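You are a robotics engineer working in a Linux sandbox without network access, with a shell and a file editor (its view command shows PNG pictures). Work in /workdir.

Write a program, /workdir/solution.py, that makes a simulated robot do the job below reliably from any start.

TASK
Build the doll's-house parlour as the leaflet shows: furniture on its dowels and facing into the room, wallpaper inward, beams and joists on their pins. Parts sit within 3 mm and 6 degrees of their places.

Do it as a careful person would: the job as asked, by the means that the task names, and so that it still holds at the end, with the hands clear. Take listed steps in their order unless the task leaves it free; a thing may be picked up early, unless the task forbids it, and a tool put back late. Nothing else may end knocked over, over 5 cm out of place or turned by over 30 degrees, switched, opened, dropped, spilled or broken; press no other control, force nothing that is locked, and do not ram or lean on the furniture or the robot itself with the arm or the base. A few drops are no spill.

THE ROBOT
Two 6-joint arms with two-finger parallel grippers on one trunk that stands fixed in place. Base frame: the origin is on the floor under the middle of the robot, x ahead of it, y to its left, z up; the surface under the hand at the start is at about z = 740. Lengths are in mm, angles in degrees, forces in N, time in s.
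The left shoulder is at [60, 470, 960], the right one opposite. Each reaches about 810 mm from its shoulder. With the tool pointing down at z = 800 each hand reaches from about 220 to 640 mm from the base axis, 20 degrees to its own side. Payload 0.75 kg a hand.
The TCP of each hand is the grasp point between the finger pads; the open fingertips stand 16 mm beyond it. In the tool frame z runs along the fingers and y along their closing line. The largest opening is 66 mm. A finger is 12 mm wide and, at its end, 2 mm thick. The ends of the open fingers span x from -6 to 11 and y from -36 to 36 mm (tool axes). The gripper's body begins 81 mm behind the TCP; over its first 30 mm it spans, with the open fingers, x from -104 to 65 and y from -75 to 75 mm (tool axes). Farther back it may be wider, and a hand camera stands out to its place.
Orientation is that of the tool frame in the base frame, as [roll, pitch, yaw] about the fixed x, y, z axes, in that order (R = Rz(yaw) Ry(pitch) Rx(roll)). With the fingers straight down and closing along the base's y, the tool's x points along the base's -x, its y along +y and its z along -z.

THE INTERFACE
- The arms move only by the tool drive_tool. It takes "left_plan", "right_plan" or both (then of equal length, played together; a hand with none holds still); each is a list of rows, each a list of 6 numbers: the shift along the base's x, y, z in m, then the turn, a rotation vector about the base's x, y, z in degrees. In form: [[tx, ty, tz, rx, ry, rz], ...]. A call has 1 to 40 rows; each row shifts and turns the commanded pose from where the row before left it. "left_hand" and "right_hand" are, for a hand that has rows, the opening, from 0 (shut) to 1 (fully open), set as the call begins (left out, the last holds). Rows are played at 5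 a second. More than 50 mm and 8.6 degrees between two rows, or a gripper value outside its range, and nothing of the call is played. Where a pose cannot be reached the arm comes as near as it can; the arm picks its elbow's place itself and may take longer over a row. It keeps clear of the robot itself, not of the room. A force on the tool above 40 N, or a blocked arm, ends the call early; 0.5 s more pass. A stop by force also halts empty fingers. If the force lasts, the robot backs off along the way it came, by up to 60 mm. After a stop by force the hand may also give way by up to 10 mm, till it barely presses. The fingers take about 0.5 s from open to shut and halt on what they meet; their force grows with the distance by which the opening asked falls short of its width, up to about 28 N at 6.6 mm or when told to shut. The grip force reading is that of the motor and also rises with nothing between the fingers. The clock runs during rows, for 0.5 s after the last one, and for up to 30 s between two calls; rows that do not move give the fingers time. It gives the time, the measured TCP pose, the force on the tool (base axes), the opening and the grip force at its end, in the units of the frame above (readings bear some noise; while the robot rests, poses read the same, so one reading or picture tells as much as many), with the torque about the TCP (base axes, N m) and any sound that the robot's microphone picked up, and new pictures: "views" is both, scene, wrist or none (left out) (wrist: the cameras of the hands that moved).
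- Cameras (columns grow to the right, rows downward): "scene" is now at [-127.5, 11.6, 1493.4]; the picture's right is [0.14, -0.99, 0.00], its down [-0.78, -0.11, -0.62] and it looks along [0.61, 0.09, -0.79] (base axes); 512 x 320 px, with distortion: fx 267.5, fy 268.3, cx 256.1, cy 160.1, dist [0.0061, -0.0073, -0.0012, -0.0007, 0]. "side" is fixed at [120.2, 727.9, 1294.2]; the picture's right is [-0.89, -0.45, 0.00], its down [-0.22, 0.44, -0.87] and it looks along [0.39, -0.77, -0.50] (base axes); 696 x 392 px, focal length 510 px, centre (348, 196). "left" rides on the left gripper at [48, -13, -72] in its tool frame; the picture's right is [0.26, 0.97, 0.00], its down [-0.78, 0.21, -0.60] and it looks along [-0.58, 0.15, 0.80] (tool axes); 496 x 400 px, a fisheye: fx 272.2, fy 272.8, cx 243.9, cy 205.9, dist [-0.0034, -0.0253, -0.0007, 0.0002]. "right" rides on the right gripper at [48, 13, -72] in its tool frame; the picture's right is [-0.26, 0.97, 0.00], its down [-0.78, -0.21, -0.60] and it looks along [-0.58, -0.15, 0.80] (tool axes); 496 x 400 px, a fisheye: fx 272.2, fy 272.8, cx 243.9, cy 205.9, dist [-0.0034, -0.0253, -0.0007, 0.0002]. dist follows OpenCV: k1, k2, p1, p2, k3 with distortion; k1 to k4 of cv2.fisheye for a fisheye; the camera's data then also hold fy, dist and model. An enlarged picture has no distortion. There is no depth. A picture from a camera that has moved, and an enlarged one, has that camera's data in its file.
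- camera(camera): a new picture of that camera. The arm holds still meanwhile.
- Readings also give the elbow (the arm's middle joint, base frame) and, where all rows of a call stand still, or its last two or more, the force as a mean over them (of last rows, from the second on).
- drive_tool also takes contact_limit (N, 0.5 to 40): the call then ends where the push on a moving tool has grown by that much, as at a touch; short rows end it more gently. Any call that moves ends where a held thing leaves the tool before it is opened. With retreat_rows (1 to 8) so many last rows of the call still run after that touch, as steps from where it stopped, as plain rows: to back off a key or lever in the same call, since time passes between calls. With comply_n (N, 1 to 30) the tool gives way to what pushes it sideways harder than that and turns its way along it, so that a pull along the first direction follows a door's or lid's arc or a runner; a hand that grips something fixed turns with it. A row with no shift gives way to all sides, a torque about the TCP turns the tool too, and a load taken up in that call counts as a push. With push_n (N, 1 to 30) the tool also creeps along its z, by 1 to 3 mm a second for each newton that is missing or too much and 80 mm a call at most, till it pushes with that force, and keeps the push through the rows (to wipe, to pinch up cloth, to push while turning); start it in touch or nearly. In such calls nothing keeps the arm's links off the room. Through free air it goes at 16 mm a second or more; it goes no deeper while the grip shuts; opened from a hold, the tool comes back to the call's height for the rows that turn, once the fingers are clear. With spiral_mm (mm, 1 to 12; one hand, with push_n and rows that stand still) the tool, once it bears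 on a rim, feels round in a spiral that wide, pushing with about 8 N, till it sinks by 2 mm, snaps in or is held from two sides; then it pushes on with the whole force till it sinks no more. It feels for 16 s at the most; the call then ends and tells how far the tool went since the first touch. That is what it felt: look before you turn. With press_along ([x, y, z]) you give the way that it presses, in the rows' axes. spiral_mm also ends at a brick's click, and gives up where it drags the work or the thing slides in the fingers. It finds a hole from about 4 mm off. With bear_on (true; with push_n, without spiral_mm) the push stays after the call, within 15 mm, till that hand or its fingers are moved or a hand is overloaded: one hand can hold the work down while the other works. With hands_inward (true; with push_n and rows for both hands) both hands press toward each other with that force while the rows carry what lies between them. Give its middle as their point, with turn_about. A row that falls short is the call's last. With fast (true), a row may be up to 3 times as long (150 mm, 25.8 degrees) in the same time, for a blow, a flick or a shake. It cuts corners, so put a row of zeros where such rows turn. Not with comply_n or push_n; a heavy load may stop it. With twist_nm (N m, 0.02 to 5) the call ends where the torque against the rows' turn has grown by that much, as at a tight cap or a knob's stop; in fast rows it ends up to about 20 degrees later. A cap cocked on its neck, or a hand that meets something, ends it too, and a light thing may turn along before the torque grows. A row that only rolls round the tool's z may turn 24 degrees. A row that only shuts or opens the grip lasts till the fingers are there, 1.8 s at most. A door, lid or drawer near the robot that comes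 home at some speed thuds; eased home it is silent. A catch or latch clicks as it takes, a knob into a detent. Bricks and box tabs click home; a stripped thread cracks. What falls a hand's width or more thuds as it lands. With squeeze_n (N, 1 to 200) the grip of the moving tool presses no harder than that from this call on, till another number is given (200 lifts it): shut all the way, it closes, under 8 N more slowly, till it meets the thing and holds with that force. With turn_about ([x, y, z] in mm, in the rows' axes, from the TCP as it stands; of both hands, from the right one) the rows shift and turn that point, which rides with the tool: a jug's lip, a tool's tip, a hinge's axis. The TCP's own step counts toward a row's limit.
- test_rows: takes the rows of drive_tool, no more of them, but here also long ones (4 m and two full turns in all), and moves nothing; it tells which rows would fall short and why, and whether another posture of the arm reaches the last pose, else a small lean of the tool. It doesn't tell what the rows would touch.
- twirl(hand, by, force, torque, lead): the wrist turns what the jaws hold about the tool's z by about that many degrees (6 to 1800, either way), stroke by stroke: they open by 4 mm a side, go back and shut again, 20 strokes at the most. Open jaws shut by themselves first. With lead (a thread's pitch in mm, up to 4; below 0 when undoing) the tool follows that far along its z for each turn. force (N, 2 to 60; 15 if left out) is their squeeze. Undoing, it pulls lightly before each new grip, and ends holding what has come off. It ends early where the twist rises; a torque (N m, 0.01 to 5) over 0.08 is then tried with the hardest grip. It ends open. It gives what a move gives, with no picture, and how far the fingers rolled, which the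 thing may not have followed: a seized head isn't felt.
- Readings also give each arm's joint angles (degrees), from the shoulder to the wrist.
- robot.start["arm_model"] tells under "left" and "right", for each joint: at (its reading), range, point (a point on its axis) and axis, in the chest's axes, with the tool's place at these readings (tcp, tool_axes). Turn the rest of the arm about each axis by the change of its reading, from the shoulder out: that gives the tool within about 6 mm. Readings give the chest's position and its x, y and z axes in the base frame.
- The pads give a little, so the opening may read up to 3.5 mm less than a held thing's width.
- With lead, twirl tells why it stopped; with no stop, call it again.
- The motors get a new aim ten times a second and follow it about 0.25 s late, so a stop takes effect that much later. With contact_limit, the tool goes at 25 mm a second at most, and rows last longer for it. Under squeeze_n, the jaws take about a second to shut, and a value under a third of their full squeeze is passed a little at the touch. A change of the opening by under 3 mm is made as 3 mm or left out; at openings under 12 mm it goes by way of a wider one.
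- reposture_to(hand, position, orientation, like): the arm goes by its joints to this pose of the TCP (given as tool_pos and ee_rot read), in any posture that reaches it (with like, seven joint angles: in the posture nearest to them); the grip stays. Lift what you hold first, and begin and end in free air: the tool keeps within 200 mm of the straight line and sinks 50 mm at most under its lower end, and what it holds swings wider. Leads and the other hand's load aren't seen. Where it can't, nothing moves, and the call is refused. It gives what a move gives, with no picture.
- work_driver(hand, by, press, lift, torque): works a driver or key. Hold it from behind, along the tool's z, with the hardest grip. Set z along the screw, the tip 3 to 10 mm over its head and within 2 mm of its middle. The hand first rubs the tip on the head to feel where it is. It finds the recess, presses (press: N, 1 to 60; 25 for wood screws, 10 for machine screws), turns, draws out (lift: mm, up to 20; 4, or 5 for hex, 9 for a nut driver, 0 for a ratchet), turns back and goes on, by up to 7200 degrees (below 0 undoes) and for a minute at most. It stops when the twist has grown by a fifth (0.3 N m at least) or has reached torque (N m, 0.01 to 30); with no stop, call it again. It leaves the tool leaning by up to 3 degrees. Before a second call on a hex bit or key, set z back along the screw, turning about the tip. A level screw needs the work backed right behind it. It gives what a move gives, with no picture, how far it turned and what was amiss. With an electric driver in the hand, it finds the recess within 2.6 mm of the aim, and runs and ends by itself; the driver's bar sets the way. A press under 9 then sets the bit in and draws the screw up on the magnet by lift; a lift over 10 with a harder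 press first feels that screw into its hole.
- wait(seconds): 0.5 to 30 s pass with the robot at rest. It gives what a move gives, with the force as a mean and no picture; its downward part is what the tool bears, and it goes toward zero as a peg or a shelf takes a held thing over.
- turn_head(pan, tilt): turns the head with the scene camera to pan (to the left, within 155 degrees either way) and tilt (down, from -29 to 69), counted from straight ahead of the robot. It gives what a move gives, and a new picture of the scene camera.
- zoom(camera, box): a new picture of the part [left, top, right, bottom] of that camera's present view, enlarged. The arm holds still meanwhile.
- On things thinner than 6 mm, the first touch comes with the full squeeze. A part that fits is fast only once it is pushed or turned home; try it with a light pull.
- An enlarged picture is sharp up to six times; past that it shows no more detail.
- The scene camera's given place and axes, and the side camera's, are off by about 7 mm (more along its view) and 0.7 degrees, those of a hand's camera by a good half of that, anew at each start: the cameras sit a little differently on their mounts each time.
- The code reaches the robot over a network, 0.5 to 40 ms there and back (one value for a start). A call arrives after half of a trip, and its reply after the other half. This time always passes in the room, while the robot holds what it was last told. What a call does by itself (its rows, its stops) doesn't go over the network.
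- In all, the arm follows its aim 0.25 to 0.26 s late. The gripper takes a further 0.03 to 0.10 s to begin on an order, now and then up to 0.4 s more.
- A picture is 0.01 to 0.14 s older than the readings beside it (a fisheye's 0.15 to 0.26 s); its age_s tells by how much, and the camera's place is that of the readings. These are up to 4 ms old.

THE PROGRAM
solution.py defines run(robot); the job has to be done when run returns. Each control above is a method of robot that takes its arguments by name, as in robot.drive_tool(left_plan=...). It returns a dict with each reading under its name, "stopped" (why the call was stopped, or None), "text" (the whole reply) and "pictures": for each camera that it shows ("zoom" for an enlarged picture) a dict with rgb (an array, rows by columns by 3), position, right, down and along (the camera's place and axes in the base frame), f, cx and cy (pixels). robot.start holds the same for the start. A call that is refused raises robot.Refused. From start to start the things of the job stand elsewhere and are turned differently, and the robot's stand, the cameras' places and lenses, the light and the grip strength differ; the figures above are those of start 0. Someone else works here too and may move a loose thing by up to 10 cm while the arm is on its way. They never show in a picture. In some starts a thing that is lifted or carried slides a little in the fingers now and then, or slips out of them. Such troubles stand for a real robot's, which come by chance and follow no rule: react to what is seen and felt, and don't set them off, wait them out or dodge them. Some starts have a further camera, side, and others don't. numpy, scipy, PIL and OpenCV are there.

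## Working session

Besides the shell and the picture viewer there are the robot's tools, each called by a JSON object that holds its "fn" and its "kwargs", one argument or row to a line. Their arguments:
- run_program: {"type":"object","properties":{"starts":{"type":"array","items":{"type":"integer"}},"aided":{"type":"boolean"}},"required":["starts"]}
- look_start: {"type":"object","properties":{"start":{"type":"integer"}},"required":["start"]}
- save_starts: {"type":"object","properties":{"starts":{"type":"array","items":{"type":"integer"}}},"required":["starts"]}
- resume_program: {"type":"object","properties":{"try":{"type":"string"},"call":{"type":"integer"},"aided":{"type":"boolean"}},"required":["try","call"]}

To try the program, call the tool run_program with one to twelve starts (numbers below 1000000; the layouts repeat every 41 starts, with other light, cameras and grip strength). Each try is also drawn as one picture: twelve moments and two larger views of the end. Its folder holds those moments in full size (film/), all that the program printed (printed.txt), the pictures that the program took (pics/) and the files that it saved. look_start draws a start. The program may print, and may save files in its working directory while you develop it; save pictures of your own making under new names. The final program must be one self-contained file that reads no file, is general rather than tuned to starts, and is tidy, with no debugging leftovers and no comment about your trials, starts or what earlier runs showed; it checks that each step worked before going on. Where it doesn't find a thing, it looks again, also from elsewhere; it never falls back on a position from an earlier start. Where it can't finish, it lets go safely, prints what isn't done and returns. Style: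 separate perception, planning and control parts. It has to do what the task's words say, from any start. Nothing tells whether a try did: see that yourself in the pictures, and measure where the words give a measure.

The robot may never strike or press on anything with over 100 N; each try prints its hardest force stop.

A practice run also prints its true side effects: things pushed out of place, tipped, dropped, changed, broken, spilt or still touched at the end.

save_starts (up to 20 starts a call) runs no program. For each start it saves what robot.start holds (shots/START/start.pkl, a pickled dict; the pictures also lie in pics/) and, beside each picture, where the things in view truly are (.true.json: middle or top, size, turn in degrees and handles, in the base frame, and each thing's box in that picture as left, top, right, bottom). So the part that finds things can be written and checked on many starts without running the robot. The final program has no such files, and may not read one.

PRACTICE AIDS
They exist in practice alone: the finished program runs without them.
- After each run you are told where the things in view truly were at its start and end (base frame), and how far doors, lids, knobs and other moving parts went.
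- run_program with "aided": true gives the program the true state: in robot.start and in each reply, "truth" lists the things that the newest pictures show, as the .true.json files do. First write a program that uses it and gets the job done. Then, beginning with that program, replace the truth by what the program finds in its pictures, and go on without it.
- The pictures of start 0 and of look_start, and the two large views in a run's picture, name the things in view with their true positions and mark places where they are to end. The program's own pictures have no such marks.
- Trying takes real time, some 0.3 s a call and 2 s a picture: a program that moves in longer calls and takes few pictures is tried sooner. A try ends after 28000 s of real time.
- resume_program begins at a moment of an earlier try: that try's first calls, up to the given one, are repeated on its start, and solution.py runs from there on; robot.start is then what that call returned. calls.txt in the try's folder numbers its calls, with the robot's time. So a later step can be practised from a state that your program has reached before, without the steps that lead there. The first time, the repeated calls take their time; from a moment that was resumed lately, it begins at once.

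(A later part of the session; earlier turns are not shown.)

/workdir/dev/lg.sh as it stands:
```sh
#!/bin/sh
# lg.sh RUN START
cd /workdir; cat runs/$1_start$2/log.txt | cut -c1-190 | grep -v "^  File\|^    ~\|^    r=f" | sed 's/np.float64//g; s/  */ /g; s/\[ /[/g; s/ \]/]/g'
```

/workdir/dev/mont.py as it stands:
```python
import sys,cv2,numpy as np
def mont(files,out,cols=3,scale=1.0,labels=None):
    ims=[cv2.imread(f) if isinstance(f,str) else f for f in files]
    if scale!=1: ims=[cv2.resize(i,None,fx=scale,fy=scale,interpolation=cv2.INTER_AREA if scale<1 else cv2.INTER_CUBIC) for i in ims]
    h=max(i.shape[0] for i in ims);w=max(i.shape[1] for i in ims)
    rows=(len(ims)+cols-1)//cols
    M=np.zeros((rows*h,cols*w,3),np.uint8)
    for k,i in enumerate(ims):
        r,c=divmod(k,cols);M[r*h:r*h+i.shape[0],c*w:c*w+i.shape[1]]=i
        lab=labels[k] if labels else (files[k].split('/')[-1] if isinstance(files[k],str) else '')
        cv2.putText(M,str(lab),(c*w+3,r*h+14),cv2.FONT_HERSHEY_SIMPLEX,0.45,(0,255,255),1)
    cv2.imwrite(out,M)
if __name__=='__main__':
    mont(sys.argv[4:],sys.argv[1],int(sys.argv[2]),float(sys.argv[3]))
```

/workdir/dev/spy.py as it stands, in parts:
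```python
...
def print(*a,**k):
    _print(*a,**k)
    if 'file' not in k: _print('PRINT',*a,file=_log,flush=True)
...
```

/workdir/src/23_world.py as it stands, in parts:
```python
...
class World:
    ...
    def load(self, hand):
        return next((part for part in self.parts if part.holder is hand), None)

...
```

```bash
cd /workdir; dev/lg.sh 026 7 | cut -c1-200 | awk '/LOWER long wall False/{p=1} p' | grep -v "^ look\|measure#" | head -70; echo; echo ======; dev/lg.sh 026 9 | cut -c1-200 | awk '/PART long wall/{p=1} p' | grep -v "^ look" | head -110
```

```text
 LOWER long wall False [4.76 4.81 41.3 2.84 -1.86 -0.66] c566
 glide r by [0. 0. 73.7] err [1.21 0.86 1.84 -0.12 -0.16 0.28] F [-5.7 -2.4 0.8] op 3.1
 glide r by [-41.7 -1.1 -5.8] err [-0.18 0.58 -1.59 0.1 0.25 -0.13] F [-2. 0.3 0.4] op 3.1
 locate long wall held -1.00 3 d [0. 0. 0. 0. 0. 0.]
PRINT Trying again: the long wall does not show in the right hand
RECOVER c570
 open l 66.0 -> 66.0 grip 0.0 F [1.8 -1.4 -1.3]
 plan long wall 19.6 ['r w4 at[78 1 91] tilt85 az68'] 2.2s
 fit long wall [65. 0. 18.] c575
 travel r err [0.69 0.23 -4.98 0.1 0.64 -0.26] q [17. 58. 39. 79. 54. -89.] t 1024 c577
 locate long wall held 1.73 2 d [10.26 4.64 8.9 5.31 -3.92 -3.71]
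 SLIDE long wall tool axes [-0.25 -0.03 -3.49 4.16 -6.21 -1.19] down [0.97 0.01 0.23] c578
PRINT Trying again: the long wall has shifted in the fingers
RECOVER c578
 plan long wall 25.0 ['r w4 at[75 2 90] tilt77 az72', 'l w4 at[-78 0 93] tilt90 az-90', 'r w4 at[83 0 97] tilt70 az90'] 3.9s
 travel r err [1.06 -2.81 -3.55 -0.23 0.21 -0.26] q [11. 48. 81. 67. 83. -75.] t 1034 c582
 travel l err [-1.05 1.02 2.17 0.01 0.15 -0.04] q [42. 49. 96. 136. 62. -112.] t 1040 c583
 locate long wall held 0.92 3 d [4.67 15.76 0.14 0.74 0.11 -6.29]
 SLIDE long wall tool axes [-1.13 1.16 6.19 2.85 -5.22 2.18] down [0.54 -0.75 0.37] c585
PRINT Trying again: the long wall lies otherwise than was thought
RECOVER c585
 open l 28.5 -> 28.5 grip 0.1 F [-1. 0.5 -1.]
 score joist [-36. -275. 12.] head 0.09
 score joist [6. -276. 12.] head 0.14
 score clock [52. -63. 60.] head -0.74
 SEARCH clock (array([9.4, -82.6, 28.3]), 'lean 90 yaw -37') c594
 plan long wall 24.9 ['r w4 at[81 2 91] tilt68 az111', 'l w4 at[-78 0 93] tilt90 az-90', 'r w4 at[79 0 97] tilt80 az90'] 2.5s
 travel r err [-1.58 0.47 2.03 0.41 -0.03 0.28] q [12. 50. 74. 63. 89. -73.] t 1067 c595
 travel l err [0.05 -0.37 -1.97 0.11 0.05 0.35] q [43. 48. 99. 138. 61. -114.] t 1073 c596
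 locate long wall held 1.20 3 d [5.05 1.45 -3.44 -1.97 -0.76 -3.38]
PRINT Trying again: the long wall lies otherwise than was thought
PRINT Stopped: the long wall lies otherwise than was thought
 travel r err [0.63 0.42 0.24 0.21 0.01 -0.13] q [4. 60. 59. 59. 97. -72.] t 1082 c600
 glide r by [-0.6 -0.4 -17.2] err [-0.47 0.06 2.14 0.19 -0.16 -0.02] F [1.8 -0.5 0.1] op 3.6
 open r 11.0 -> 10.7 grip 0.2 F [2.6 -0.1 -0.2]
 glide r by [15.2 -29.7 17.6] err [1.11 1.9 -0.53 -0.23 0.1 -0.1] F [1.1 0.2 -0.2] op 10.5
PRINT ['clock', 'long wall', 'window wall', 'door wall', 'beam', 'beam', 'joist', 'joist'] c605 cpu 279 wall 1618

======
PART long wall c417 cpu 193 wall 1116
 score door wall [-48. 272. 54.] head 0.12
 score window wall [27. 272. 53.] head 0.00
 plan long wall 27.8 ['l w4 at[-83 0 97] tilt60 az-91 skew-19'] 3.8s
 travel l err [1. 1.32 0.11 0.23 -0.08 0.29] q [-9. 63. 43. 62. 72. -107.] t 792 c422
 measure#225 long wall d [-2.62 0.02 0.2 0.34 1.58 0.31] ('sh 0.81', [332, 312]) [0.25 0.26 0.24 0.13 0.14 0.12] at [95.15 272.27 -0.08] lean 2.4 yaw -90.1
 locate long wall free 2.83 2 d [-2.62 0.02 0.2 0.34 1.58 0.31]
 glide l by [5.4 -17.6 -8.4] err [-0.95 -2.27 0.99 -0.05 -0.04 -0.2] F [-5.2 -0.2 0.8] op 17.7
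 measure#226 long wall d [-0.23 -0.19 -0.16 -0.09 0.15 -0.14] ('sh 0.79', [343]) [0.3 0.86 0.28 0.16 0.17 0.14] at [94.92 272.08 -0.24] lean 2.5 yaw -90.2
 glide l by [5. -9.2 -7.8] err [-0.03 -1.02 1.58 0.01 -0.19 -0.13] F [-3.5 -0.7 -0.4] op 17.7
 measure#227 long wall d [-0.19 -0.63 0.14 -0.12 0.17 0.09] ('sh 0.77', [335]) [0.27 0.7 0.22 0.16 0.17 0.14] at [94.73 271.45 -0.1] lean 2.7 yaw -90.1
 glide l by [-0.2 0.8 -1.9] err [0.11 -0.6 1.68 0.02 0.03 -0.08] F [1. -0.1 -0.6] op 17.7
 measure#228 long wall d [0.03 -0.12 0.05 -0.02 -0.05 -0.05] ('sh 0.76', [334]) [0.26 0.7 0.22 0.16 0.17 0.14] at [94.76 271.33 -0.05] lean 2.7 yaw -90.2
 open l 0 -> 8.3 grip 21.0 F [1.9 1.8 0.9]
 open l 0 -> 8.3 grip 21.0 F [0.8 1.1 1.2]
 closed left 4.0 8.3 c428
 glide l by [-1.2 3.3 29.9] err [-5.04 -6.6 -11.11 0.42 1.06 -1.35] F [-6.4 -1.5 -3.6] op 6.8
 measure#229 long wall d [-5.38 12.33 -13.87 11.03 3.76 -0.8] ('sh 0.49', [167, 258]) [0.27 0.31 0.3 0.17 0.16 0.14] at [116.62 286.1 3.87] lean 12.5 yaw -76.4
 measure#230 long wall d [-5.82 6.39 0.65 3.64 2.19 -1.21] ('sh 0.49', [163, 261]) [0.27 0.29 0.3 0.17 0.16 0.14] at [115.07 289.52 4.95] lean 12.8 yaw -76.1
 measure#231 long wall d [-8.32 -6.08 5.64 -0.53 5.69 -0.36] ('sh 0.49', [221, 200]) [0.26 0.28 0.3 0.16 0.16 0.13] at [110.97 281.99 2.92] lean 8.9 yaw -75.9
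 measure#232 long wall d [-4.76 7.73 -3.36 6.89 2.21 -1.78] ('sh 0.40', [149, 196]) [0.27 0.29 0.32 0.17 0.16 0.14] at [117.24 281.49 4.39] lean 8.8 yaw -77.3
 locate long wall held 1.66 2 d [-5.38 12.33 -13.87 11.03 3.76 -0.8]
 SLIDE long wall tool axes [-4.71 0.53 6.6 2.08 11.48 0.27] down [0.86 -0.1 0.5] c430
 plan long wall 16.7 ['l w4 at[-90 -1 96] tilt60 az-72 skew-19'] 2.4s
 fit long wall [65. 0. 18.] c430
 travel l err [0.16 0.74 -1.09 0.15 0.09 -0.15] q [17. 58. 37. 70. 65. -101.] t 813 c432
 measure#233 long wall d [4.48 -8.95 4.35 -7.25 -0.88 -0.13] ('sh 0.64', [327, 249]) [0.48 0.51 0.47 0.17 0.14 0.16] at [65.68 -7.62 142.74] lean 17.2 yaw -90.3
 measure#234 long wall d [7.57 5.65 -7.84 0.39 -0.82 2.07] ('sh 0.65', [327, 255]) [0.48 0.52 0.48 0.16 0.14 0.15] at [65.62 -5.58 143.61] lean 17.5 yaw -90.3
 measure#235 long wall d [10.11 21.09 -13.79 9.13 -0.37 4.78] ('sh 0.68', [317, 294]) [0.49 0.52 0.49 0.16 0.13 0.15] at [64.01 -1.87 144.18] lean 17.6 yaw -90.1
 measure#236 long wall d [1.66 -20.8 18.03 -15.01 -1.63 -2.46] ('sh 0.62', [326, 231]) [0.47 0.5 0.46 0.18 0.14 0.16] at [66.17 -10.86 143.36] lean 17.5 yaw -90.4
 locate long wall held 2.02 2 d [2.8 -3.19 5.79 -7.18 -1.32 0.08]
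 SLIDE long wall tool axes [8.82 -0.89 -5.15 -2.24 -6.94 0.36] down [0.92 -0.27 0.3] c433
 travel l err [-0.22 -1.11 -2.13 0.01 0.04 -0.07] q [20. 54. 39. 62. 63. -99.] t 818 c434
 measure#237 long wall d [0.06 0.64 0.04 0.04 0.14 -0.1] ('sh 0.67', [313, 282]) [0.46 0.49 0.48 0.18 0.13 0.16] at [59.29 -0.67 138.37] lean 18.8 yaw -90.3
 locate long wall held 1.99 2 d [0.06 0.64 0.04 0.04 0.14 -0.1]
 travel r err [2.05 -3.47 -0.63 -0.26 0.26 -0.52] q [46. 42. 64. -43. 32. -53.] t 824 c436
 measure#238 long wall d [0.14 -0.5 0.22 0.09 0.17 -0.01] ('sh 0.58', [316, 257, 195]) [0.34 0.39 0.3 0.12 0.12 0.11] at [60.01 -1.27 139.19] lean 18.6 yaw -90.2
 locate long wall held 2.28 3 d [0.14 -0.5 0.22 0.09 0.17 -0.01]
 glide l by [2. 1.3 -6.9] err [-0.15 0.52 0.19 0.13 0.26 -0.2] F [-2.9 2. -2.] op 3.1
 measure#239 long wall d [0.5 -0.06 -0.54 0.13 -0.18 -0.01] ('sh 0.63', [320, 275, 227]) [0.32 0.35 0.28 0.12 0.12 0.11] at [62.77 0.89 131.65] lean 18.9 yaw -90.2
 locate long wall held 2.26 3 d [0.5 -0.06 -0.54 0.13 -0.18 -0.01]
 glide l by [-0. -0.5 -0.4] err [-0.15 0.44 -1.43 0.19 0.03 -0.12] F [-3. -0.2 -0.3] op 3.1
 glide l by [0.2 -0.4 1.4] err [1.05 0.29 -1.5 -0.15 -0.08 0.26] F [1.7 -0.4 -1.] op 3.1
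 glide l by [-1.1 -0.3 1.5] err [-0.54 0.19 1.29 0.02 -0.11 -0.17] F [-4.2 1.7 -1.] op 3.1
 glide l by [3.8 -0.2 -10.7] err [1.14 0.5 -1.67 0.23 -0.11 0.09] F [6. -2.2 0.2] op 3.1
 ENGAGE long wall True [2.94 0.96 102.31 0.24 -19.11 0.05] e40 s-19 l19 c446
 glide l by [30.3 -0.8 1.5] err [-4.8 -6.6 1.67 -0.05 -0.07 -0.89] F [1.7 -2.3 0.3] op 4.7
 glide l by [4.8 6.6 -59.7] err [-1.62 -2.96 0.74 -0.21 -0.17 -0.3] F [3.2 -1.8 -0.6] op 3.9
 measure#240 long wall d [0. 0. 0. 0. 0. 0.] None None at [62.95 -3.44 59.14] lean 0.2 yaw -90.4
 locate long wall held -1.00 3 d [0. 0. 0. 0. 0. 0.]
PRINT Trying again: the long wall does not show in the left hand
RECOVER c450
 open r 66.0 -> 66.0 grip 0.1 F [0.8 0.6 -0.2]
 score post [65. -100. 73.] head -0.09
 SEARCH post None c458
 travel r err [-3.22 2.14 0.1 -0.11 -0.33 0.27] q [42. 43. 42. -3. 70. 14.] t 861 c459
 measure#241 post d [-0.76 0.93 -0.6 0.37 0.63 -0.38] ('sh 0.51', [25]) [1.21 0.51 0.67 0.94 0.88 0.52] at [196.95 -94.02 -0.49] lean 79.6 yaw 43.3
 measure#242 post d [-0.35 1.97 0.76 0.23 0.78 -2.25] ('sh 0.65', [30]) [1.43 0.5 0.68 0.94 1.14 0.53] at [96.88 -101.29 13.15] lean 97.8 yaw -3.8
 measure#243 post d [1.56 0.91 2.77 -0.29 2.91 -0.73] ('sh 0.69', [39]) [1.13 0.43 0.67 0.92 0.73 0.44] at [85.72 -101.12 23.56] lean 104.3 yaw -1.5
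 measure#244 post d [0.63 0.04 -0.14 -0.03 -0.29 -2.61] ('sh 0.67', [36]) [1.18 0.46 0.67 0.93 0.82 0.47] at [89.07 -101.13 20.64] lean 101.1 yaw -2.5
 measure#245 post d [1.63 -1.99 -0.14 0.2 0.38 -2.49] ('sh 0.60', [33]) [1.16 0.45 0.67 0.92 0.86 0.48] at [197.24 -91.96 -1.18] lean 79.2 yaw 3.4
 measure#246 post d [0.86 1.88 1.44 -0.17 -1.45 -0.7] ('sh 0.49', [24]) [1.26 0.44 0.67 0.98 0.96 0.49] at [194.07 -89.1 4.9] lean 83.7 yaw -70.4
 measure#247 post d [-0.58 -5.98 0.32 0.43 -0.29 -4.3] ('sh 0.59', [27]) [1.71 0.53 0.69 0.94 1.49 0.57] at [206.32 -90.31 -0.74] lean 83.0 yaw -5.2
 SEARCH post None c459
 travel r err [0.33 -3.06 -0.59 -0.25 0.08 -0.39] q [31. 17. 84. -6. 67. 35.] t 868 c460
 SEARCH post None c460
 travel r err [-0.93 0.76 1.05 0.61 0.24 -0.25] q [5. 6. 105. 2. 55. 6.] t 875 c461
 SEARCH post None c461
 travel r err [0.19 3.55 0.34 0.42 -0.14 0.3] q [24. 19. 82. -15. 48. 34.] t 880 c462
 measure#248 post d [-0.12 2.74 -0.92 -0.6 -1.21 -0.2] ('sh 0.52', [53]) [1.05 0.74 0.67 0.85 0.76 0.81] at [66.36 -101.48 31.96] lean 106.2 yaw -0.9
 measure#249 post d [1.94 3.49 1.2 -0.53 -1.1 0.93] ('sh 0.55', [53]) [0.95 0.73 0.66 0.84 0.62 0.66] at [169.48 -91.85 1.01] lean 72.8 yaw -0.1
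 measure#250 post d [2.24 1.35 1.12 -0.54 -0.92 -3.72] ('sh 0.56', [54]) [0.94 0.73 0.66 0.83 0.63 0.66] at [169.05 -91.66 0.93] lean 72.5 yaw 0.6
 measure#251 post d [1.85 10.03 2.38 0.09 -2.3 6.91] ('sh 0.54', [51]) [1.02 0.74 0.67 0.84 0.76 0.77] at [171.76 -93.43 1.83] lean 74.1 yaw 3.9
 measure#252 post d [0. 0. 0. 0. 0. 0.] None None at [156.05 -113.16 1.15] lean 70.1 yaw 2.6
 measure#253 post d [0. 0. 0. 0. 0. 0.] None None at [50.62 -103.43 40.29] lean 110.6 yaw 2.6
 measure#254 post d [0. 0. 0. 0. 0. 0.] None None at [176.18 -96.78 175.73] lean 90.0 yaw 2.6
 SEARCH post None c462
 travel r err [-1.59 0.84 1.79 0.32 -0.12 0.16] q [47. 46. 40. 4. 90. -12.] t 888 c463
 SEARCH post None c463
 plan long wall 16.0 ['l w4 at[-82 -1 102] tilt66 az-68 skew-19'] 2.4s
 fit long wall [65. 0. 18.] c464
 travel l err [-0.39 0.26 1.88 0.21 -0.29 -0.2] q [20. 55. 36. 57. 52. -78.] t 902 c465
 measure#255 long wall d [0. 0. 0. 0. 0. 0.] None None at [65.65 1.2 142.27] lean 0.3 yaw -90.1
 measure#256 long wall d [0. 0. 0. 0. 0. 0.] None None at [70.52 -36.04 189.96] lean 27.6 yaw -96.3
 measure#257 long wall d [0. 0. 0. 0. 0. 0.] None None at [69.76 -24.04 169.13] lean 16.7 yaw -93.2
 measure#258 long wall d [0. 0. 0. 0. 0. 0.] None None at [70.52 -36.04 179.96] lean 27.6 yaw -96.3
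 locate long wall held -1.00 2 d [0. 0. 0. 0. 0. 0.]
PRINT Trying again: the long wall does not show in the left hand
RECOVER c466
 measure#259 post d [2.8 -0.16 -0.33 -0.51 -0.69 -0.67] ('sh 0.73', [69]) [0.89 0.31 0.67 0.78 0.36 0.3] at [80.83 -100.55 29.14] lean 105.0 yaw -1.7
 measure#260 post d [0.94 0.18 1.14 -0.95 -1.33 -0.59] ('sh 0.53', [48]) [0.91 0.31 0.67 0.81 0.41 0.33] at [173.33 -94.26 1.17] lean 74.2 yaw -0.0
 measure#261 post d [1.52 -6.64 1.77 -0.91 -2.04 -5.4] ('sh 0.54', [50]) [0.91 0.31 0.67 0.81 0.42 0.33] at [174.62 -93.74 1.8] lean 74.8 yaw 0.5
 measure#262 post d [-1.52 4.7 -1.72 -0.71 -1.92 -5.12] ('sh 0.52', [50]) [0.94 0.31 0.67 0.81 0.47 0.33] at [66.93 -103.41 28.26] lean 104.1 yaw 0.2
 measure#263 post d [3.97 9.34 0.02 -0.81 -0.59 -8.31] ('sh 0.72', [64]) [0.89 0.32 0.67 0.8 0.37 0.32] at [80.47 -100.49 29.43] lean 105.1 yaw -8.2
 SEARCH post None c473
 travel r err [-1.38 1.58 0.93 -0.13 0. 0.17] q [42. 44. 41. -3. 71. 13.] t 914 c474
 measure#264 post d [-0.86 1.17 0.61 0.35 0.64 -2.14] ('sh 0.63', [49]) [1.19 0.39 0.67 0.87 0.84 0.38] at [98.61 -101.28 11.94] lean 97.1 yaw -4.8
 measure#265 post d [-2.69 0.13 -0.72 0.75 0.49 1.] ('sh 0.55', [44]) [1.1 0.37 0.67 0.89 0.74 0.39] at [193.47 -93.55 1.34] lean 81.5 yaw 70.0
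 measure#266 post d [-1.2 -2.92 -1.18 0.38 1.28 -2.19] ('sh 0.59', [47]) [1.13 0.39 0.67 0.87 0.76 0.37] at [206.59 -91.01 -2.28] lean 82.3 yaw -4.8
 measure#267 post d [2.08 1.72 -0.37 0.37 0.76 0.15] ('sh 0.60', [50]) [1.05 0.37 0.67 0.84 0.68 0.36] at [198.02 -91.72 -1.45] lean 79.3 yaw 2.4
 measure#268 post d [-0.62 -3.69 -0.45 0.32 0.56 -2.33] ('sh 0.60', [49]) [1.1 0.38 0.67 0.85 0.71 0.36] at [199.09 -91.48 -1.52] lean 79.5 yaw 2.7
 measure#269 post d [-0.24 3.26 -0.04 0.18 0.11 2.1] ('sh 0.64', [55]) [0.96 0.36 0.67 0.83 0.52 0.35] at [187.27 -92.7 -1.04] lean 74.8 yaw 3.9
 measure#270 post d [3.43 -1.36 -0.03 -0.14 -0.37 2.1] ('sh 0.70', [56]) [0.97 0.36 0.67 0.83 0.54 0.36] at [80.09 -101.3 29.63] lean 105.7 yaw 5.2
 SEARCH post None c474
 travel r err [1.55 -2.47 0.55 0.06 -0.22 -0.18] q [31. 17. 84. -6. 67. 35.] t 921 c475
 SEARCH post None c475
 travel r err [0.51 -0.54 -0.7 0.2 -0.16 -0.3] q [5. 7. 105. 1. 54. 7.] t 927 c476
 SEARCH post None c476
 travel r err [-0.91 3.39 -0.58 0.33 0.22 0.14] q [24. 19. 82. -15. 48. 34.] t 932 c477
 measure#271 post d [2.57 1.99 0.58 -0.73 0.28 0.42] ('sh 0.55', [48]) [1.1 0.74 0.66 0.85 0.83 0.86] at [72.9 -102.51 31.66] lean 106.8 yaw 0.3
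```

```bash
cd /workdir; ls shots/11 shots/11/pics | head -20; python3 - <<'E'
import json,glob
f=sorted(glob.glob('/workdir/shots/11/pics/*scene.true.json')+glob.glob('/workdir/shots/11/*scene.true.json'))[0]
d=json.load(open(f))
print(type(d), d.keys() if isinstance(d,dict) else len(d))
for t in (d if isinstance(d,list) else d[list(d)[0]]): print(t)
E
cat dev/truth.py; head -20 runs/026_start7/calls.txt | cut -c1-200; ls runs/026_start7
```

```text
shots/11:
pics
start.pkl

shots/11/pics:
000_left.json
000_left.png
000_left.true.json
000_right.json
000_right.png
000_right.true.json
000_scene.json
000_scene.png
000_scene.true.json
000_side.json
000_side.png
000_side.true.json
<class 'dict'> dict_keys(['time_s', 'things'])
import json,glob,pickle,sys
def things(s):
    out={}
    for f in glob.glob(f'/workdir/shots/{s}/pics/*.true.json'):
        for t in json.load(open(f))['things']:
            out[(t['name'],tuple(t['centre']))]=t
    return sorted(out.values(),key=lambda t:(t['name'],t['centre']))
if __name__=='__main__':
    for s in range(int(sys.argv[1]),int(sys.argv[2])):
        d=pickle.load(open(f'/workdir/shots/{s}/start.pkl','rb'))
        print('==',s,list(d['pictures']),d['left_tool_pos'],d['right_tool_pos'],d['head pan, tilt'],d['pictures']['scene']['position'],d['chest position'])
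        for t in things(s):
            print('   ',t['name'],t['centre'],t['size'],t['yaw'],t['tilt'],t['foot_top_z'],{k:v for k,v in t.items() if k not in('name','centre','size','yaw','tilt','foot_top_z','box')} or '')
1 1.8 s reposture_to
2 3.5 s reposture_to
3 4.6 s turn_head
4 4.9 s zoom
5 5.0 s zoom
6 7.8 s zoom
7 7.9 s zoom
8 8.0 s zoom
9 9.2 s zoom
10 12.3 s zoom
11 22.2 s zoom
12 26.7 s zoom
13 43.9 s zoom
14 53.1 s drive_tool
15 54.6 s drive_tool
16 56.1 s drive_tool
17 59.4 s drive_tool
18 63.5 s drive_tool
19 66.6 s drive_tool
20 68.2 s drive_tool
calls.txt
film
film.png
log.txt
ov
pics
printed.txt
solution.py
stTraceback (most recent call last):
  File "<stdin>", line 5, in <module>
TypeError: 'float' object is not iterable
```

```bash
cd /workdir; for s in 0 2 3 7 9 14; do echo "== $s"; dev/lg.sh 026 $s | grep "PRINT\|ENGAGE.*False\|LOWER.*False\|SEARCH" | cut -c1-130 | uniq -c | head -24; done
```

```text
== 0
      1  SEARCH table (array([-180. , -203.1, 16.4]), 'lean 0 yaw -6') c9
      1  SEARCH fireplace (array([-123.9, -101.1, 25.9]), 'lean 0 yaw 46') c10
      1  SEARCH clock (array([-92.4, -352. , 42.5]), 'lean 0 yaw -89') c11
      1  SEARCH armchair (array([-116.1, -230.8, 22.]), 'lean 1 yaw -166') c12
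      1  SEARCH dresser (array([-118.1, -418.8, 29.4]), 'lean 0 yaw 26') c13
      1 PRINT Trying again: the right arm fell short
      1  ENGAGE clock False [0.95 2.16 7.12 0.37 -0.63 0.22] e0 s0 l0 c172
      1  ENGAGE clock False [2.24 2.48 6.65 0.42 -0.7 0.44] e0 s0 l0 c180
      1 PRINT [] c713 cpu 315 wall 2083
== 2
      1  SEARCH table (array([-121.2, -176. , 16.6]), 'lean 0 yaw 6') c9
      1  SEARCH fireplace (array([124.7, -122. , 25.9]), 'lean 0 yaw -24') c10
      1  SEARCH clock (array([-92.4, -352. , 42.5]), 'lean 0 yaw -89') c11
      1  SEARCH armchair (array([-64.1, -423.1, 12.]), 'lean 0 yaw 161') c12
      1  SEARCH dresser (array([-156.5, -460.2, -1.]), 'lean 90 yaw -179') c13
      1 PRINT Trying again: the dresser lies otherwise than was thought
      1 PRINT Trying again: the long wall does not show in the right hand
      1 PRINT Trying again: the long wall has shifted in the fingers
      1 PRINT [] c627 cpu 333 wall 1785
== 3
      1  SEARCH table (array([-180. , -15. , 16.5]), 'lean 0 yaw 7') c9
      1  SEARCH fireplace (array([-149.9, -101.1, 25.9]), 'lean 1 yaw 38') c10
      1  SEARCH clock (array([-92.3, -352. , 42.5]), 'lean 0 yaw -89') c11
      1  SEARCH armchair (array([-118.1, -416.9, 17.1]), 'lean 16 yaw -108') c12
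      1  SEARCH dresser (array([-34.3, -396.1, 39.6]), 'lean 0 yaw -3') c13
      1 PRINT Trying again: the table is not where it was
      1  SEARCH table (array([-180. , -14.9, 16.5]), 'lean 0 yaw 7') c144
      1 PRINT Trying again: the table is not where it was
      1  SEARCH table (array([-180. , -14.9, 16.5]), 'lean 0 yaw -1') c157
      1 PRINT Trying again: the table does not show in the right hand
      1 PRINT Trying again: the post has shifted in the fingers
      1 PRINT [] c669 cpu 338 wall 1922
== 7
      1  SEARCH table (array([-167.9, -3.1, 16.6]), 'lean 0 yaw 6') c9
      1  SEARCH fireplace (array([-174. , -107.9, 26.1]), 'lean 0 yaw 153') c10
      1  SEARCH clock (array([-92.1, -352. , 42.4]), 'lean 0 yaw -89') c11
      1  SEARCH armchair (array([12. , -390.4, 21.9]), 'lean 1 yaw -111') c12
      1  SEARCH dresser (array([-132.9, -435.1, 29.3]), 'lean 0 yaw 113') c13
      1 PRINT Trying again: the fireplace lies otherwise than was thought
      1  ENGAGE fireplace False [3.99 1.69 7.49 0.23 -0.54 -0.12] e0 s0 l0 c58
      1  LOWER post False [5.28 1.15 7.26 0.01 -0.44 0.22] c319
      1  LOWER post False [5.34 2.66 6.81 -0.08 -0.68 -0.21] c333
      1  LOWER post False [4.44 2.42 5.84 0.64 -0.22 -0.66] c345
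      1  LOWER post False [5.92 0.78 5.41 -0.12 -1.88 -0.17] c359
      1  LOWER post False [5. 1.46 5.06 -0.18 -1.19 0.04] c373
      1 PRINT Trying again: the fingers missed the long wall
      1 PRINT Trying again: the long wall lies otherwise than was thought
      1 PRINT Trying again: the fingers missed the long wall
      1  LOWER long wall False [4.76 4.81 41.3 2.84 -1.86 -0.66] c566
      1 PRINT Trying again: the long wall does not show in the right hand
      1 PRINT Trying again: the long wall has shifted in the fingers
      1 PRINT Trying again: the long wall lies otherwise than was thought
      1  SEARCH clock (array([9.4, -82.6, 28.3]), 'lean 90 yaw -37') c594
      1 PRINT Trying again: the long wall lies otherwise than was thought
      1 PRINT Stopped: the long wall lies otherwise than was thought
      1 PRINT ['clock', 'long wall', 'window wall', 'door wall', 'beam', 'beam', 'joist', 'joist'] c605 cpu 279 wall 1618
== 9
      1  SEARCH table (array([-149.2, -115.1, 16.6]), 'lean 0 yaw 7') c9
      1  SEARCH fireplace (array([-162.9, -44. , 25.9]), 'lean 0 yaw 117') c10
      1  SEARCH clock (array([-92.2, -352. , 42.5]), 'lean 0 yaw -90') c11
      1  SEARCH armchair (array([-59. , -432.1, 12.]), 'lean 0 yaw 170') c12
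      1  SEARCH dresser (array([-44.2, -383. , 39.3]), 'lean 0 yaw 155') c13
      1 PRINT Trying again: the table does not show in the left hand
      1  LOWER post False [3.89 2.29 7.81 0.3 -0.38 -0.33] c321
      1 PRINT Trying again: the long wall does not show in the left hand
      1  SEARCH post None c458
      1  SEARCH post None c459
      1  SEARCH post None c460
      1  SEARCH post None c461
      1  SEARCH post None c462
      1  SEARCH post None c463
      1 PRINT Trying again: the long wall does not show in the left hand
      1  SEARCH post None c473
      1  SEARCH post None c474
      1  SEARCH post None c475
      1  SEARCH post None c476
      1  SEARCH post None c477
      1  SEARCH post None c478
      1 PRINT Trying again: the long wall does not show in the left hand
      1  SEARCH post None c488
      1  SEARCH post None c489
== 14
      1  SEARCH table (array([-159.1, -71.1, 16.5]), 'lean 0 yaw -6') c9
      1  SEARCH fireplace (array([-183.8, -170.2, 25.9]), 'lean 0 yaw 24') c10
      1  SEARCH clock (array([-92.1, -352. , 42.4]), 'lean 0 yaw -89') c11
      1  SEARCH armchair (array([-119.7, -441.8, 6.8]), 'lean 89 yaw 65') c12
      1  SEARCH dresser (array([-145. , -277. , 39.4]), 'lean 0 yaw 38') c13
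      1  ENGAGE dresser False [2.86 1.38 6.31 -0.22 -0.62 0.19] e0 s0 l0 c121
      1  ENGAGE clock False [0.83 1.07 6.63 0. -0.41 0.53] e0 s0 l0 c167
      1  ENGAGE clock False [2.3 1.99 6.55 0.42 -0.81 0.32] e0 s0 l0 c176
      1  ENGAGE clock False [2.13 2.4 6.52 0.17 -0.44 0.46] e0 s0 l0 c185
      1  ENGAGE clock False [2.23 1.52 6.59 0.48 -0.83 0.] e0 s0 l0 c192
      1  ENGAGE clock False [1.19 0.82 6.38 0.2 -0.34 -0.18] e0 s0 l0 c201
      7 PRINT Trying again: the table does not show in the left hand
      1 PRINT Stopped: the table does not show in the left hand
      1 PRINT ['table', 'armchair', 'post', 'post', 'post', 'post', 'long wall', 'window wall', 'door wall', 'beam', 'beam', 'joist', 'joi
```

```bash
cd /workdir; dev/lg.sh 026 7 | awk '/fit post \[65/{n++} n>=1' | grep -v "^ look" | awk '/LOWER post False/{c++} c<2' | tail -42 | cut -c1-200
```

```text
 SLIDE post tool axes [-2.16 -0.22 4.38 -1.6 -19.33 -2.29] down [0.87 0.02 0.49] c303
 travel r err [-1.41 2.45 -3.63 0. 0.42 0.33] q [36. 61. 30. -29. 58. 47.] t 562 c304
 measure#192 post d [0.94 -2.45 -2.24 -1.71 0.59 -1.82] ('sh 0.45', [138, 27]) [0.79 0.27 0.69 0.17 0.54 0.31] at [64.24 -101. 39.14] lean 1.9 yaw 178.4
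 measure#193 post d [13.46 -2.95 -0.31 -1.86 -6.02 -1.68] ('sh 0.44', [134, 32]) [0.77 0.26 0.74 0.17 0.47 0.3] at [62.38 -100.95 31.27] lean 2.7 yaw 178.3
 measure#194 post d [1.08 -2.8 -2.4 -1.74 0.54 -1.68] ('sh 0.43', [128, 34]) [0.8 0.26 0.74 0.16 0.47 0.31] at [64.38 -101.35 28.97] lean 1.9 yaw 178.5
 measure#195 post d [13.44 -2.49 0.6 -1.65 -5.15 -1.86] ('sh 0.45', [135, 26]) [0.77 0.27 0.69 0.18 0.55 0.3] at [62.36 -100.49 42.19] lean 3.3 yaw 178.1
 locate post held 1.15 2 d [0.94 -2.45 -2.24 -1.71 0.59 -1.82]
 SLIDE post tool axes [-0.06 0.89 3.05 2.5 0.55 0.22] down [0.66 0.01 0.75] c305
 travel l err [-0.13 0.61 2.62 0.04 -0.07 -0.09] q [33. 58. 52. 56. 35. -76.] t 566 c306
 measure#196 post d [-1.49 0.34 -0.55 0.13 -0.26 -0.43] ('sh 0.37', [138, 29, 32]) [0.38 0.24 0.41 0.16 0.29 0.29] at [62.61 -100.7 37.26] lean 1.8 yaw 177.9
 measure#197 post d [-9.22 4.38 3.66 2.19 1.72 -0.75] ('sh 0.61', [149, 47, 161]) [0.31 0.23 0.41 0.18 0.22 0.26] at [23.82 -95.45 44.16] lean 19.8 yaw 178.2
 measure#198 post d [0.62 4.14 1.31 2.05 -1.83 -0.8] ('sh 0.42', [107, 44, 94]) [0.3 0.23 0.39 0.2 0.25 0.27] at [14.55 -94.9 38.37] lean 27.2 yaw 178.4
 measure#199 post d [10.78 0.12 1.1 0.06 -5.54 -0.39] ('sh 0.38', [136, 29, 37]) [0.37 0.24 0.4 0.16 0.3 0.29] at [60.16 -100.36 39.02] lean 3.7 yaw 177.9
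 locate post held 1.79 3 d [-40.27 5.58 6.35 2.93 18.71 -0.61]
 SLIDE post tool axes [2.74 -0.14 -6.21 -1.41 18.81 1.77] down [0.66 0.01 0.75] c309
 glide r by [3.6 -2.4 -5.6] err [0.85 -1.1 1.75 0.13 -0.37 -0.24] F [-0.8 -0.4 -0.6] op 17.3
 measure#200 post d [-1.57 0.59 -0.16 0.4 0.26 -1.56] ('sh 0.64', [170, 95]) [0.41 0.57 0.51 0.26 0.26 0.27] at [65. -100.3 35.63] lean 0.5 yaw 178.2
 locate post held 1.45 3 d [-1.57 0.59 -0.16 0.4 0.26 -1.56]
 glide r by [0.2 1.2 -12.6] err [1.34 1.09 3.22 0.17 -0.37 -0.02] F [1.9 2.2 -0.9] op 17.3
 ENGAGE post True [2.05 1.4 8.25 0.17 -0.37 -0.02] e0 s0 l0 c313
 glide r by [-1.3 -1.1 -11.2] err [2.48 1.66 10.9 0.29 -1. 0.29] F [1.5 0.6 5.] op 17.3
 measure#201 post d [-1.03 -1.52 -0.11 -0.9 0.56 -0.05] ('sh 0.56', [140, 68]) [0.44 0.58 0.77 0.27 0.29 0.33] at [68.38 -99.27 25.89] lean 0.7 yaw -179.8
 locate post held 1.24 3 d [-1.03 -1.52 -0.11 -0.9 0.56 -0.05]
 glide r by [-2.5 -1.9 -16.8] err [4.11 1. 16.39 0.51 -1.43 -0.15] F [-0.9 -0.6 6.] op 17.3
 measure#202 post d [-1.58 -0.82 -0.29 -0.51 0.98 0.37] ('sh 0.56', [139, 66]) [0.45 0.59 0.76 0.27 0.3 0.34] at [70.28 -98.85 25.26] lean 0.4 yaw -179.8
 locate post held 1.21 3 d [-1.58 -0.82 -0.29 -0.51 0.98 0.37]
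 LOWER post False [5.28 1.15 7.26 0.01 -0.44 0.22] c319
 glide r by [0. 0. 8.7] err [0.14 0.16 -1.26 -0.06 0.05 0.09] F [0.5 0. -0.4] op 17.3
 glide r by [-4.6 -1.3 1.3] err [-0.37 1.2 -2.28 -0.07 0.2 0.04] F [0.2 0.2 -1.4] op 17.3
 measure#203 post d [-0.09 0.01 0.29 0.02 0.12 0.29] ('sh 0.61', [144, 131]) [0.41 0.57 0.53 0.27 0.26 0.31] at [64.15 -98.91 31.99] lean 0.3 yaw -179.7
 locate post held 1.47 3 d [-0.09 0.01 0.29 0.02 0.12 0.29]
 glide r by [0.2 -1.1 1.] err [0.07 0.47 1.02 0.21 -0.18 0.15] F [0.3 -0.2 0.] op 17.3
 glide r by [-0.1 -0.5 -1.] err [-0.44 -0.29 -1.81 -0.08 0.49 -0.08] F [-2.9 -2.9 -0.9] op 17.3
 glide r by [0.4 0.3 1.8] err [0.18 -0.03 -0.69 0.14 0.17 -0.13] F [-2.5 -2. -0.9] op 17.3
 glide r by [-0.2 0. -9.3] err [1.36 1.01 2.69 0.15 -0.35 0.16] F [1.4 1.2 0.8] op 17.3
 ENGAGE post True [2.04 1.32 7.72 0.15 -0.35 0.16] e0 s0 l0 c327
 glide r by [-1.4 -1. -10.7] err [2.25 2.12 10.49 0.13 -1.05 0.4] F [-0.8 -0.1 4.5] op 17.3
 measure#204 post d [-1.3 -0.38 -0.12 -0.21 0.65 -0.24] ('sh 0.57', [141, 73]) [0.44 0.59 0.76 0.27 0.29 0.33] at [67.97 -97.97 25.48] lean 0.4 yaw -179.8
 locate post held 1.21 3 d [-1.3 -0.38 -0.12 -0.21 0.65 -0.24]
 glide r by [-2.2 -2.2 -16.4] err [3.9 2.74 16.28 0.39 -1.72 0.24] F [3.9 2.2 3.4] op 17.3
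 measure#205 post d [-1.87 -0.86 -0.67 -0.47 1.04 -0.46] ('sh 0.56', [133, 60]) [0.45 0.59 0.76 0.28 0.32 0.35] at [70.34 -97.34 24.81] lean 0.7 yaw 179.8
 locate post held 1.11 3 d [-1.87 -0.86 -0.67 -0.47 1.04 -0.46]
```

```bash
cd /workdir; python3 - <<'E'
import json,glob
d=json.load(open('/workdir/shots/11/pics/000_scene.true.json'))
for t in d['things'][:20]: print(t)
E
```

```text
{'name': 'model fireplace', 'centre': [705.0, -249.0, 766.0], 'size': [56.0, 18.0, 52.0], 'yaw': 95.0, 'tilt': 0, 'foot_top_z': [740.0, 792.0], 'box': [305, 131, 321, 142]}
{'name': 'model dresser', 'centre': [441.0, -492.0, 749.0], 'size': [46.0, 18.0, 79.0], 'yaw': -165.0, 'tilt': 90, 'foot_top_z': [740.0, 758.0], 'box': [375, 180, 403, 196]}
{'name': 'model longcase clock', 'centre': [468.0, -382.0, 792.0], 'size': [22.0, 16.0, 85.0], 'yaw': -90.0, 'tilt': 0, 'foot_top_z': [750.0, 835.0], 'box': [354, 166, 368, 184]}
{'name': 'round model table', 'centre': [355.0, -195.0, 758.0], 'size': [42.0, 42.0, 33.0], 'yaw': 96.0, 'tilt': 75, 'foot_top_z': [727.0, 789.0], 'box': [308, 201, 320, 216]}
{'name': 'model armchair', 'centre': [522.0, -425.0, 772.0], 'size': [34.0, 32.0, 44.0], 'yaw': 124.0, 'tilt': 0, 'foot_top_z': [750.0, 794.0], 'box': [358, 162, 374, 176]}
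{'name': 'slotted corner post', 'centre': [415.0, 320.0, 819.0], 'size': [18.0, 18.0, 132.0], 'yaw': -90.0, 'tilt': 0, 'foot_top_z': [753.0, 885.0], 'box': [154, 171, 169, 195]}
{'name': 'slotted corner post', 'centre': [415.0, 268.0, 819.0], 'size': [18.0, 18.0, 132.0], 'yaw': -90.0, 'tilt': 0, 'foot_top_z': [753.0, 885.0], 'box': [169, 171, 183, 195]}
{'name': 'slotted corner post', 'centre': [415.0, 216.0, 819.0], 'size': [18.0, 18.0, 132.0], 'yaw': -90.0, 'tilt': 0, 'foot_top_z': [753.0, 885.0], 'box': [186, 171, 198, 195]}
{'name': 'slotted corner post', 'centre': [415.0, 164.0, 819.0], 'size': [18.0, 18.0, 132.0], 'yaw': -90.0, 'tilt': 0, 'foot_top_z': [753.0, 885.0], 'box': [202, 171, 213, 195]}
{'name': 'long wall panel', 'centre': [656.0, 242.0, 804.0], 'size': [189.0, 6.0, 108.0], 'yaw': -90.0, 'tilt': 2, 'foot_top_z': [750.0, 858.0], 'box': [169, 128, 220, 149]}
{'name': 'window wall panel', 'centre': [587.0, 242.0, 804.0], 'size': [119.0, 7.0, 108.0], 'yaw': -90.0, 'tilt': 2, 'foot_top_z': [750.0, 858.0], 'box': [175, 140, 210, 161]}
{'name': 'door wall panel', 'centre': [513.0, 242.0, 804.0], 'size': [119.0, 5.0, 108.0], 'yaw': -90.0, 'tilt': 2, 'foot_top_z': [750.0, 858.0], 'box': [170, 155, 208, 174]}
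{'name': 'long ceiling beam', 'centre': [662.0, -305.0, 767.0], 'size': [218.0, 18.0, 19.0], 'yaw': -90.0, 'tilt': 0, 'foot_top_z': [758.0, 777.0], 'box': [301, 141, 353, 147]}
{'name': 'pale ceiling joist', 'centre': [566.0, -306.0, 762.0], 'size': [148.0, 13.0, 9.0], 'yaw': -90.0, 'tilt': 0, 'foot_top_z': [758.0, 767.0], 'box': [313, 158, 352, 163]}
{'name': 'long ceiling beam', 'centre': [614.0, -305.0, 767.0], 'size': [218.0, 18.0, 19.0], 'yaw': -90.0, 'tilt': 0, 'foot_top_z': [758.0, 777.0], 'box': [303, 149, 357, 155]}
{'name': 'pale ceiling joist', 'centre': [523.0, -305.0, 762.0], 'size': [148.0, 13.0, 9.0], 'yaw': -90.0, 'tilt': 0, 'foot_top_z': [758.0, 767.0], 'box': [315, 167, 354, 171]}
```

```bash
cd /workdir; dev/lg.sh 026 14 | grep -n "table" | sed -n 1,40p | cut -c1-170; ls runs/026_start14/pics | tail -30 | tr '\n' ' '
```

```text
29: measure#29 table d [0.17 1.45 0.03 0.11 0.2 0.31] ('sh 0.70', [74]) [0.54 0.28 0.68 0.49 0.46 2.68] at [-159.16 -71.06 0.03] lean 0.2 yaw -6.1
30: measure#30 table d [3.69 -0.51 0.46 -0.48 -1.09 0.5] ('sh 0.47', [55]) [0.55 0.33 0.68 0.5 0.64 2.88] at [-141.17 -72.48 33.46] lean 178.8 yaw -173.1
31: measure#31 table d [-5.49 -1.9 -0.76 -0.16 1.35 0.44] ('sh 0.37', [43]) [0.56 0.32 0.68 0.96 0.79 0.82] at [-137.29 -64.25 12.23] lean 73.1 yaw -4.4
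32: measure#32 table d [-4.22 0.31 -0.65 0.13 1.59 -3.78] ('sh 0.43', [50]) [0.56 0.33 0.68 0.95 0.67 0.85] at [-138.17 -79.49 12.99] lean 72.2 yaw -80.0
33: measure#33 table d [-5.14 0.1 -0.63 0.11 1.31 1.04] ('sh 0.40', [46]) [0.55 0.35 0.68 0.98 0.54 0.9] at [-135.48 -71.08 12.23] lean 72.8 yaw -9.5
34: SEARCH table (array([-159.1, -71.1, 16.5]), 'lean 0 yaw -6') c9
75: score table [-159. -71. 17.] wrist -0.07
353:PART table c217 cpu 84 wall 640
359: plan table 4.9 ['l w42 at[0 0 26] tilt20 az-82'] 1.8s
362: measure#125 table d [-0.09 0.22 0.09 -0.12 -0.18 0.43] ('sh 0.69', [67, 37]) [0.22 0.2 0.35 0.63 0.68 1.49] at [-159.25 -70.84 0.11] lean 0.0 yaw -5.6
363: locate table free 0.33 2 d [-0.09 0.22 0.09 -0.12 -0.18 0.43]
365: measure#126 table d [0.18 0.04 -0.03 0.04 -0.48 1.06] ('sh 0.69', [81]) [0.26 0.21 0.35 0.51 0.84 1.12] at [-159.06 -70.8 0.08] lean 0.5 yaw -4.6
367: measure#127 table d [-0.04 -0.2 -0.03 -0.17 0.03 -0.28] ('sh 0.75', [92]) [0.21 0.19 0.26 0.36 0.57 0.89] at [-159.1 -71. 0.05] lean 0.4 yaw -4.8
372: measure#128 table d [-0.22 1.81 -0.89 0.51 -0.02 -0.16] ('sh 0.73', [64]) [0.28 0.35 0.8 1.28 0.81 0.93] at [-159.41 -68.3 29.74] lean 0.5 yaw -4.7
373: measure#129 table d [0.06 3.32 -0.46 3.96 -1.01 -0.25] ('sh 0.60', [57]) [0.26 0.3 0.8 0.99 0.73 0.95] at [-158.47 -70.41 30.49] lean 5.1 yaw -4.8
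374: measure#130 table d [-1.29 3.19 2.47 4.53 3.01 1.83] ('sh 0.57', [58]) [0.29 0.25 0.78 0.87 0.9 0.88] at [-162.77 -54.69 36.] lean 32.7 yaw -0.4
375: measure#131 table d [-0.45 -0.09 1.18 -4.88 -1.16 -0.1] ('sh 0.62', [55]) [0.36 0.42 0.79 1.56 1.17 0.99] at [-161.06 -62.59 27.84] lean 11.6 yaw -4.3
376: locate table held -0.27 2 d [-0.22 1.81 -0.89 0.51 -0.02 -0.16]
377:PRINT Trying again: the table does not show in the left hand
382: plan table 2.1 ['l w42 at[0 -1 27] tilt20 az-79'] 1.4s
383: fit table [-18. 32. 18.] c234
385: measure#132 table d [-0.18 0.31 -0.5 0.51 0.22 0.1] ('sh 0.64', [54, 8]) [0.21 0.25 0.44 0.99 0.91 0.97] at [-16.53 33.81 34.01] lean 0.7 yaw 15.0
386: measure#133 table d [-1.94 3.38 -0.56 6.91 3.9 0.04] ('sh 0.67', [54, 8]) [0.2 0.24 0.44 0.94 0.91 0.96] at [-16.38 33.58 34.02] lean 0.2 yaw 15.0
387: measure#134 table d [0. 0. 0. 0. 0. 0.] None None at [-12.31 26.54 30.29] lean 16.9 yaw 15.6
388: measure#135 table d [-1.76 0.82 2.76 3.2 5.12 2.19] ('sh 0.53', [63]) [0.3 0.27 0.8 0.75 0.8 0.83] at [-24.45 45.28 41.11] lean 33.6 yaw 19.5
389: locate table held -0.31 2 d [-0.18 0.31 -0.5 0.51 0.22 0.1]
390:PRINT Trying again: the table does not show in the left hand
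395: plan table 2.2 ['l w42 at[0 -1 28] tilt20 az-60'] 2.0s
396: fit table [-18. 32. 18.] c239
398: measure#136 table d [-0.28 0.28 0.18 0.18 0.01 -0.02] ('sh 0.67', [55, 10]) [0.21 0.25 0.42 0.99 0.88 0.97] at [-16.77 31.64 38.97] lean 0.3 yaw 14.9
399: measure#137 table d [-2.01 2.79 0.15 5.45 3.6 0.04] ('sh 0.68', [53, 9]) [0.2 0.25 0.42 0.97 0.9 0.98] at [-16.55 30.79 39.04] lean 1.9 yaw 15.0
400: measure#138 table d [0. 0. 0. 0. 0. 0.] None None at [-12.39 24.27 34.64] lean 17.4 yaw 15.7
401: measure#139 table d [-0.8 0.89 3.34 3.3 3.6 1.21] ('sh 0.51', [60]) [0.31 0.27 0.82 0.78 0.83 0.89] at [-23.75 43.43 45.96] lean 32.2 yaw 18.3
402: locate table held -0.25 2 d [-0.28 0.28 0.18 0.18 0.01 -0.02]
403:PRINT Trying again: the table does not show in the left hand
407: plan table 2.3 ['l w42 at[1 -2 28] tilt21 az-60'] 1.8s
408: fit table [-18. 32. 18.] c244
410: measure#140 table d [0.16 -0.06 0.58 -0.27 -0.32 0.] ('sh 0.69', [57, 9]) [0.2 0.25 0.43 0.96 0.87 0.96] at [-18.21 32.54 36.88] lean 0.5 yaw 14.9
411: measure#141 table d [-1.63 2.89 0.49 5.82 3.32 -0.16] ('sh 0.68', [55, 9]) [0.2 0.25 0.43 0.93 0.9 0.97] at [-18.07 32.15 36.82] lean 1.3 yaw 14.8
412: measure#142 table d [0. 0. 0. 0. 0. 0.] None None at [-14.29 25.54 32.] lean 17.0 yaw 15.6
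286_zoom.json 286_zoom.png 287_zoom.json 287_zoom.png 288_left.json 288_left.png 289_zoom.json 289_zoom.png 290_zoom.json 290_zoom.png 291_zoom.json 291_zoom.png 292_zoom.json 292_zoom.png 293_left.json 293_left.png 295_zoom.json 295_zoom.png 296_zoom.json 296_zoom.png 297_zoom.json 297_zoom.png 298_zoom.json 298_zoom.png 299_left.json 299_left.png 300_zoom.json 300_zoom.png 305_left.json 305_left.png 
```

```bash
cd /workdir; ls runs/026_start14/pics | grep png | awk -F_ '$1>=220 && $1<=238' | tr '\n' ' '; python3 dev/mont.py v/a.png 3 1 $(ls runs/026_start14/pics/*left.png | awk -F/ '{split($4,a,"_"); if (a[1]>=220 && a[1]<=236) print}' | head -6)
```

```text
221_right.png 222_zoom.png 223_left.png 228_right.png 229_zoom.png 230_left.png 238_right.png 
```

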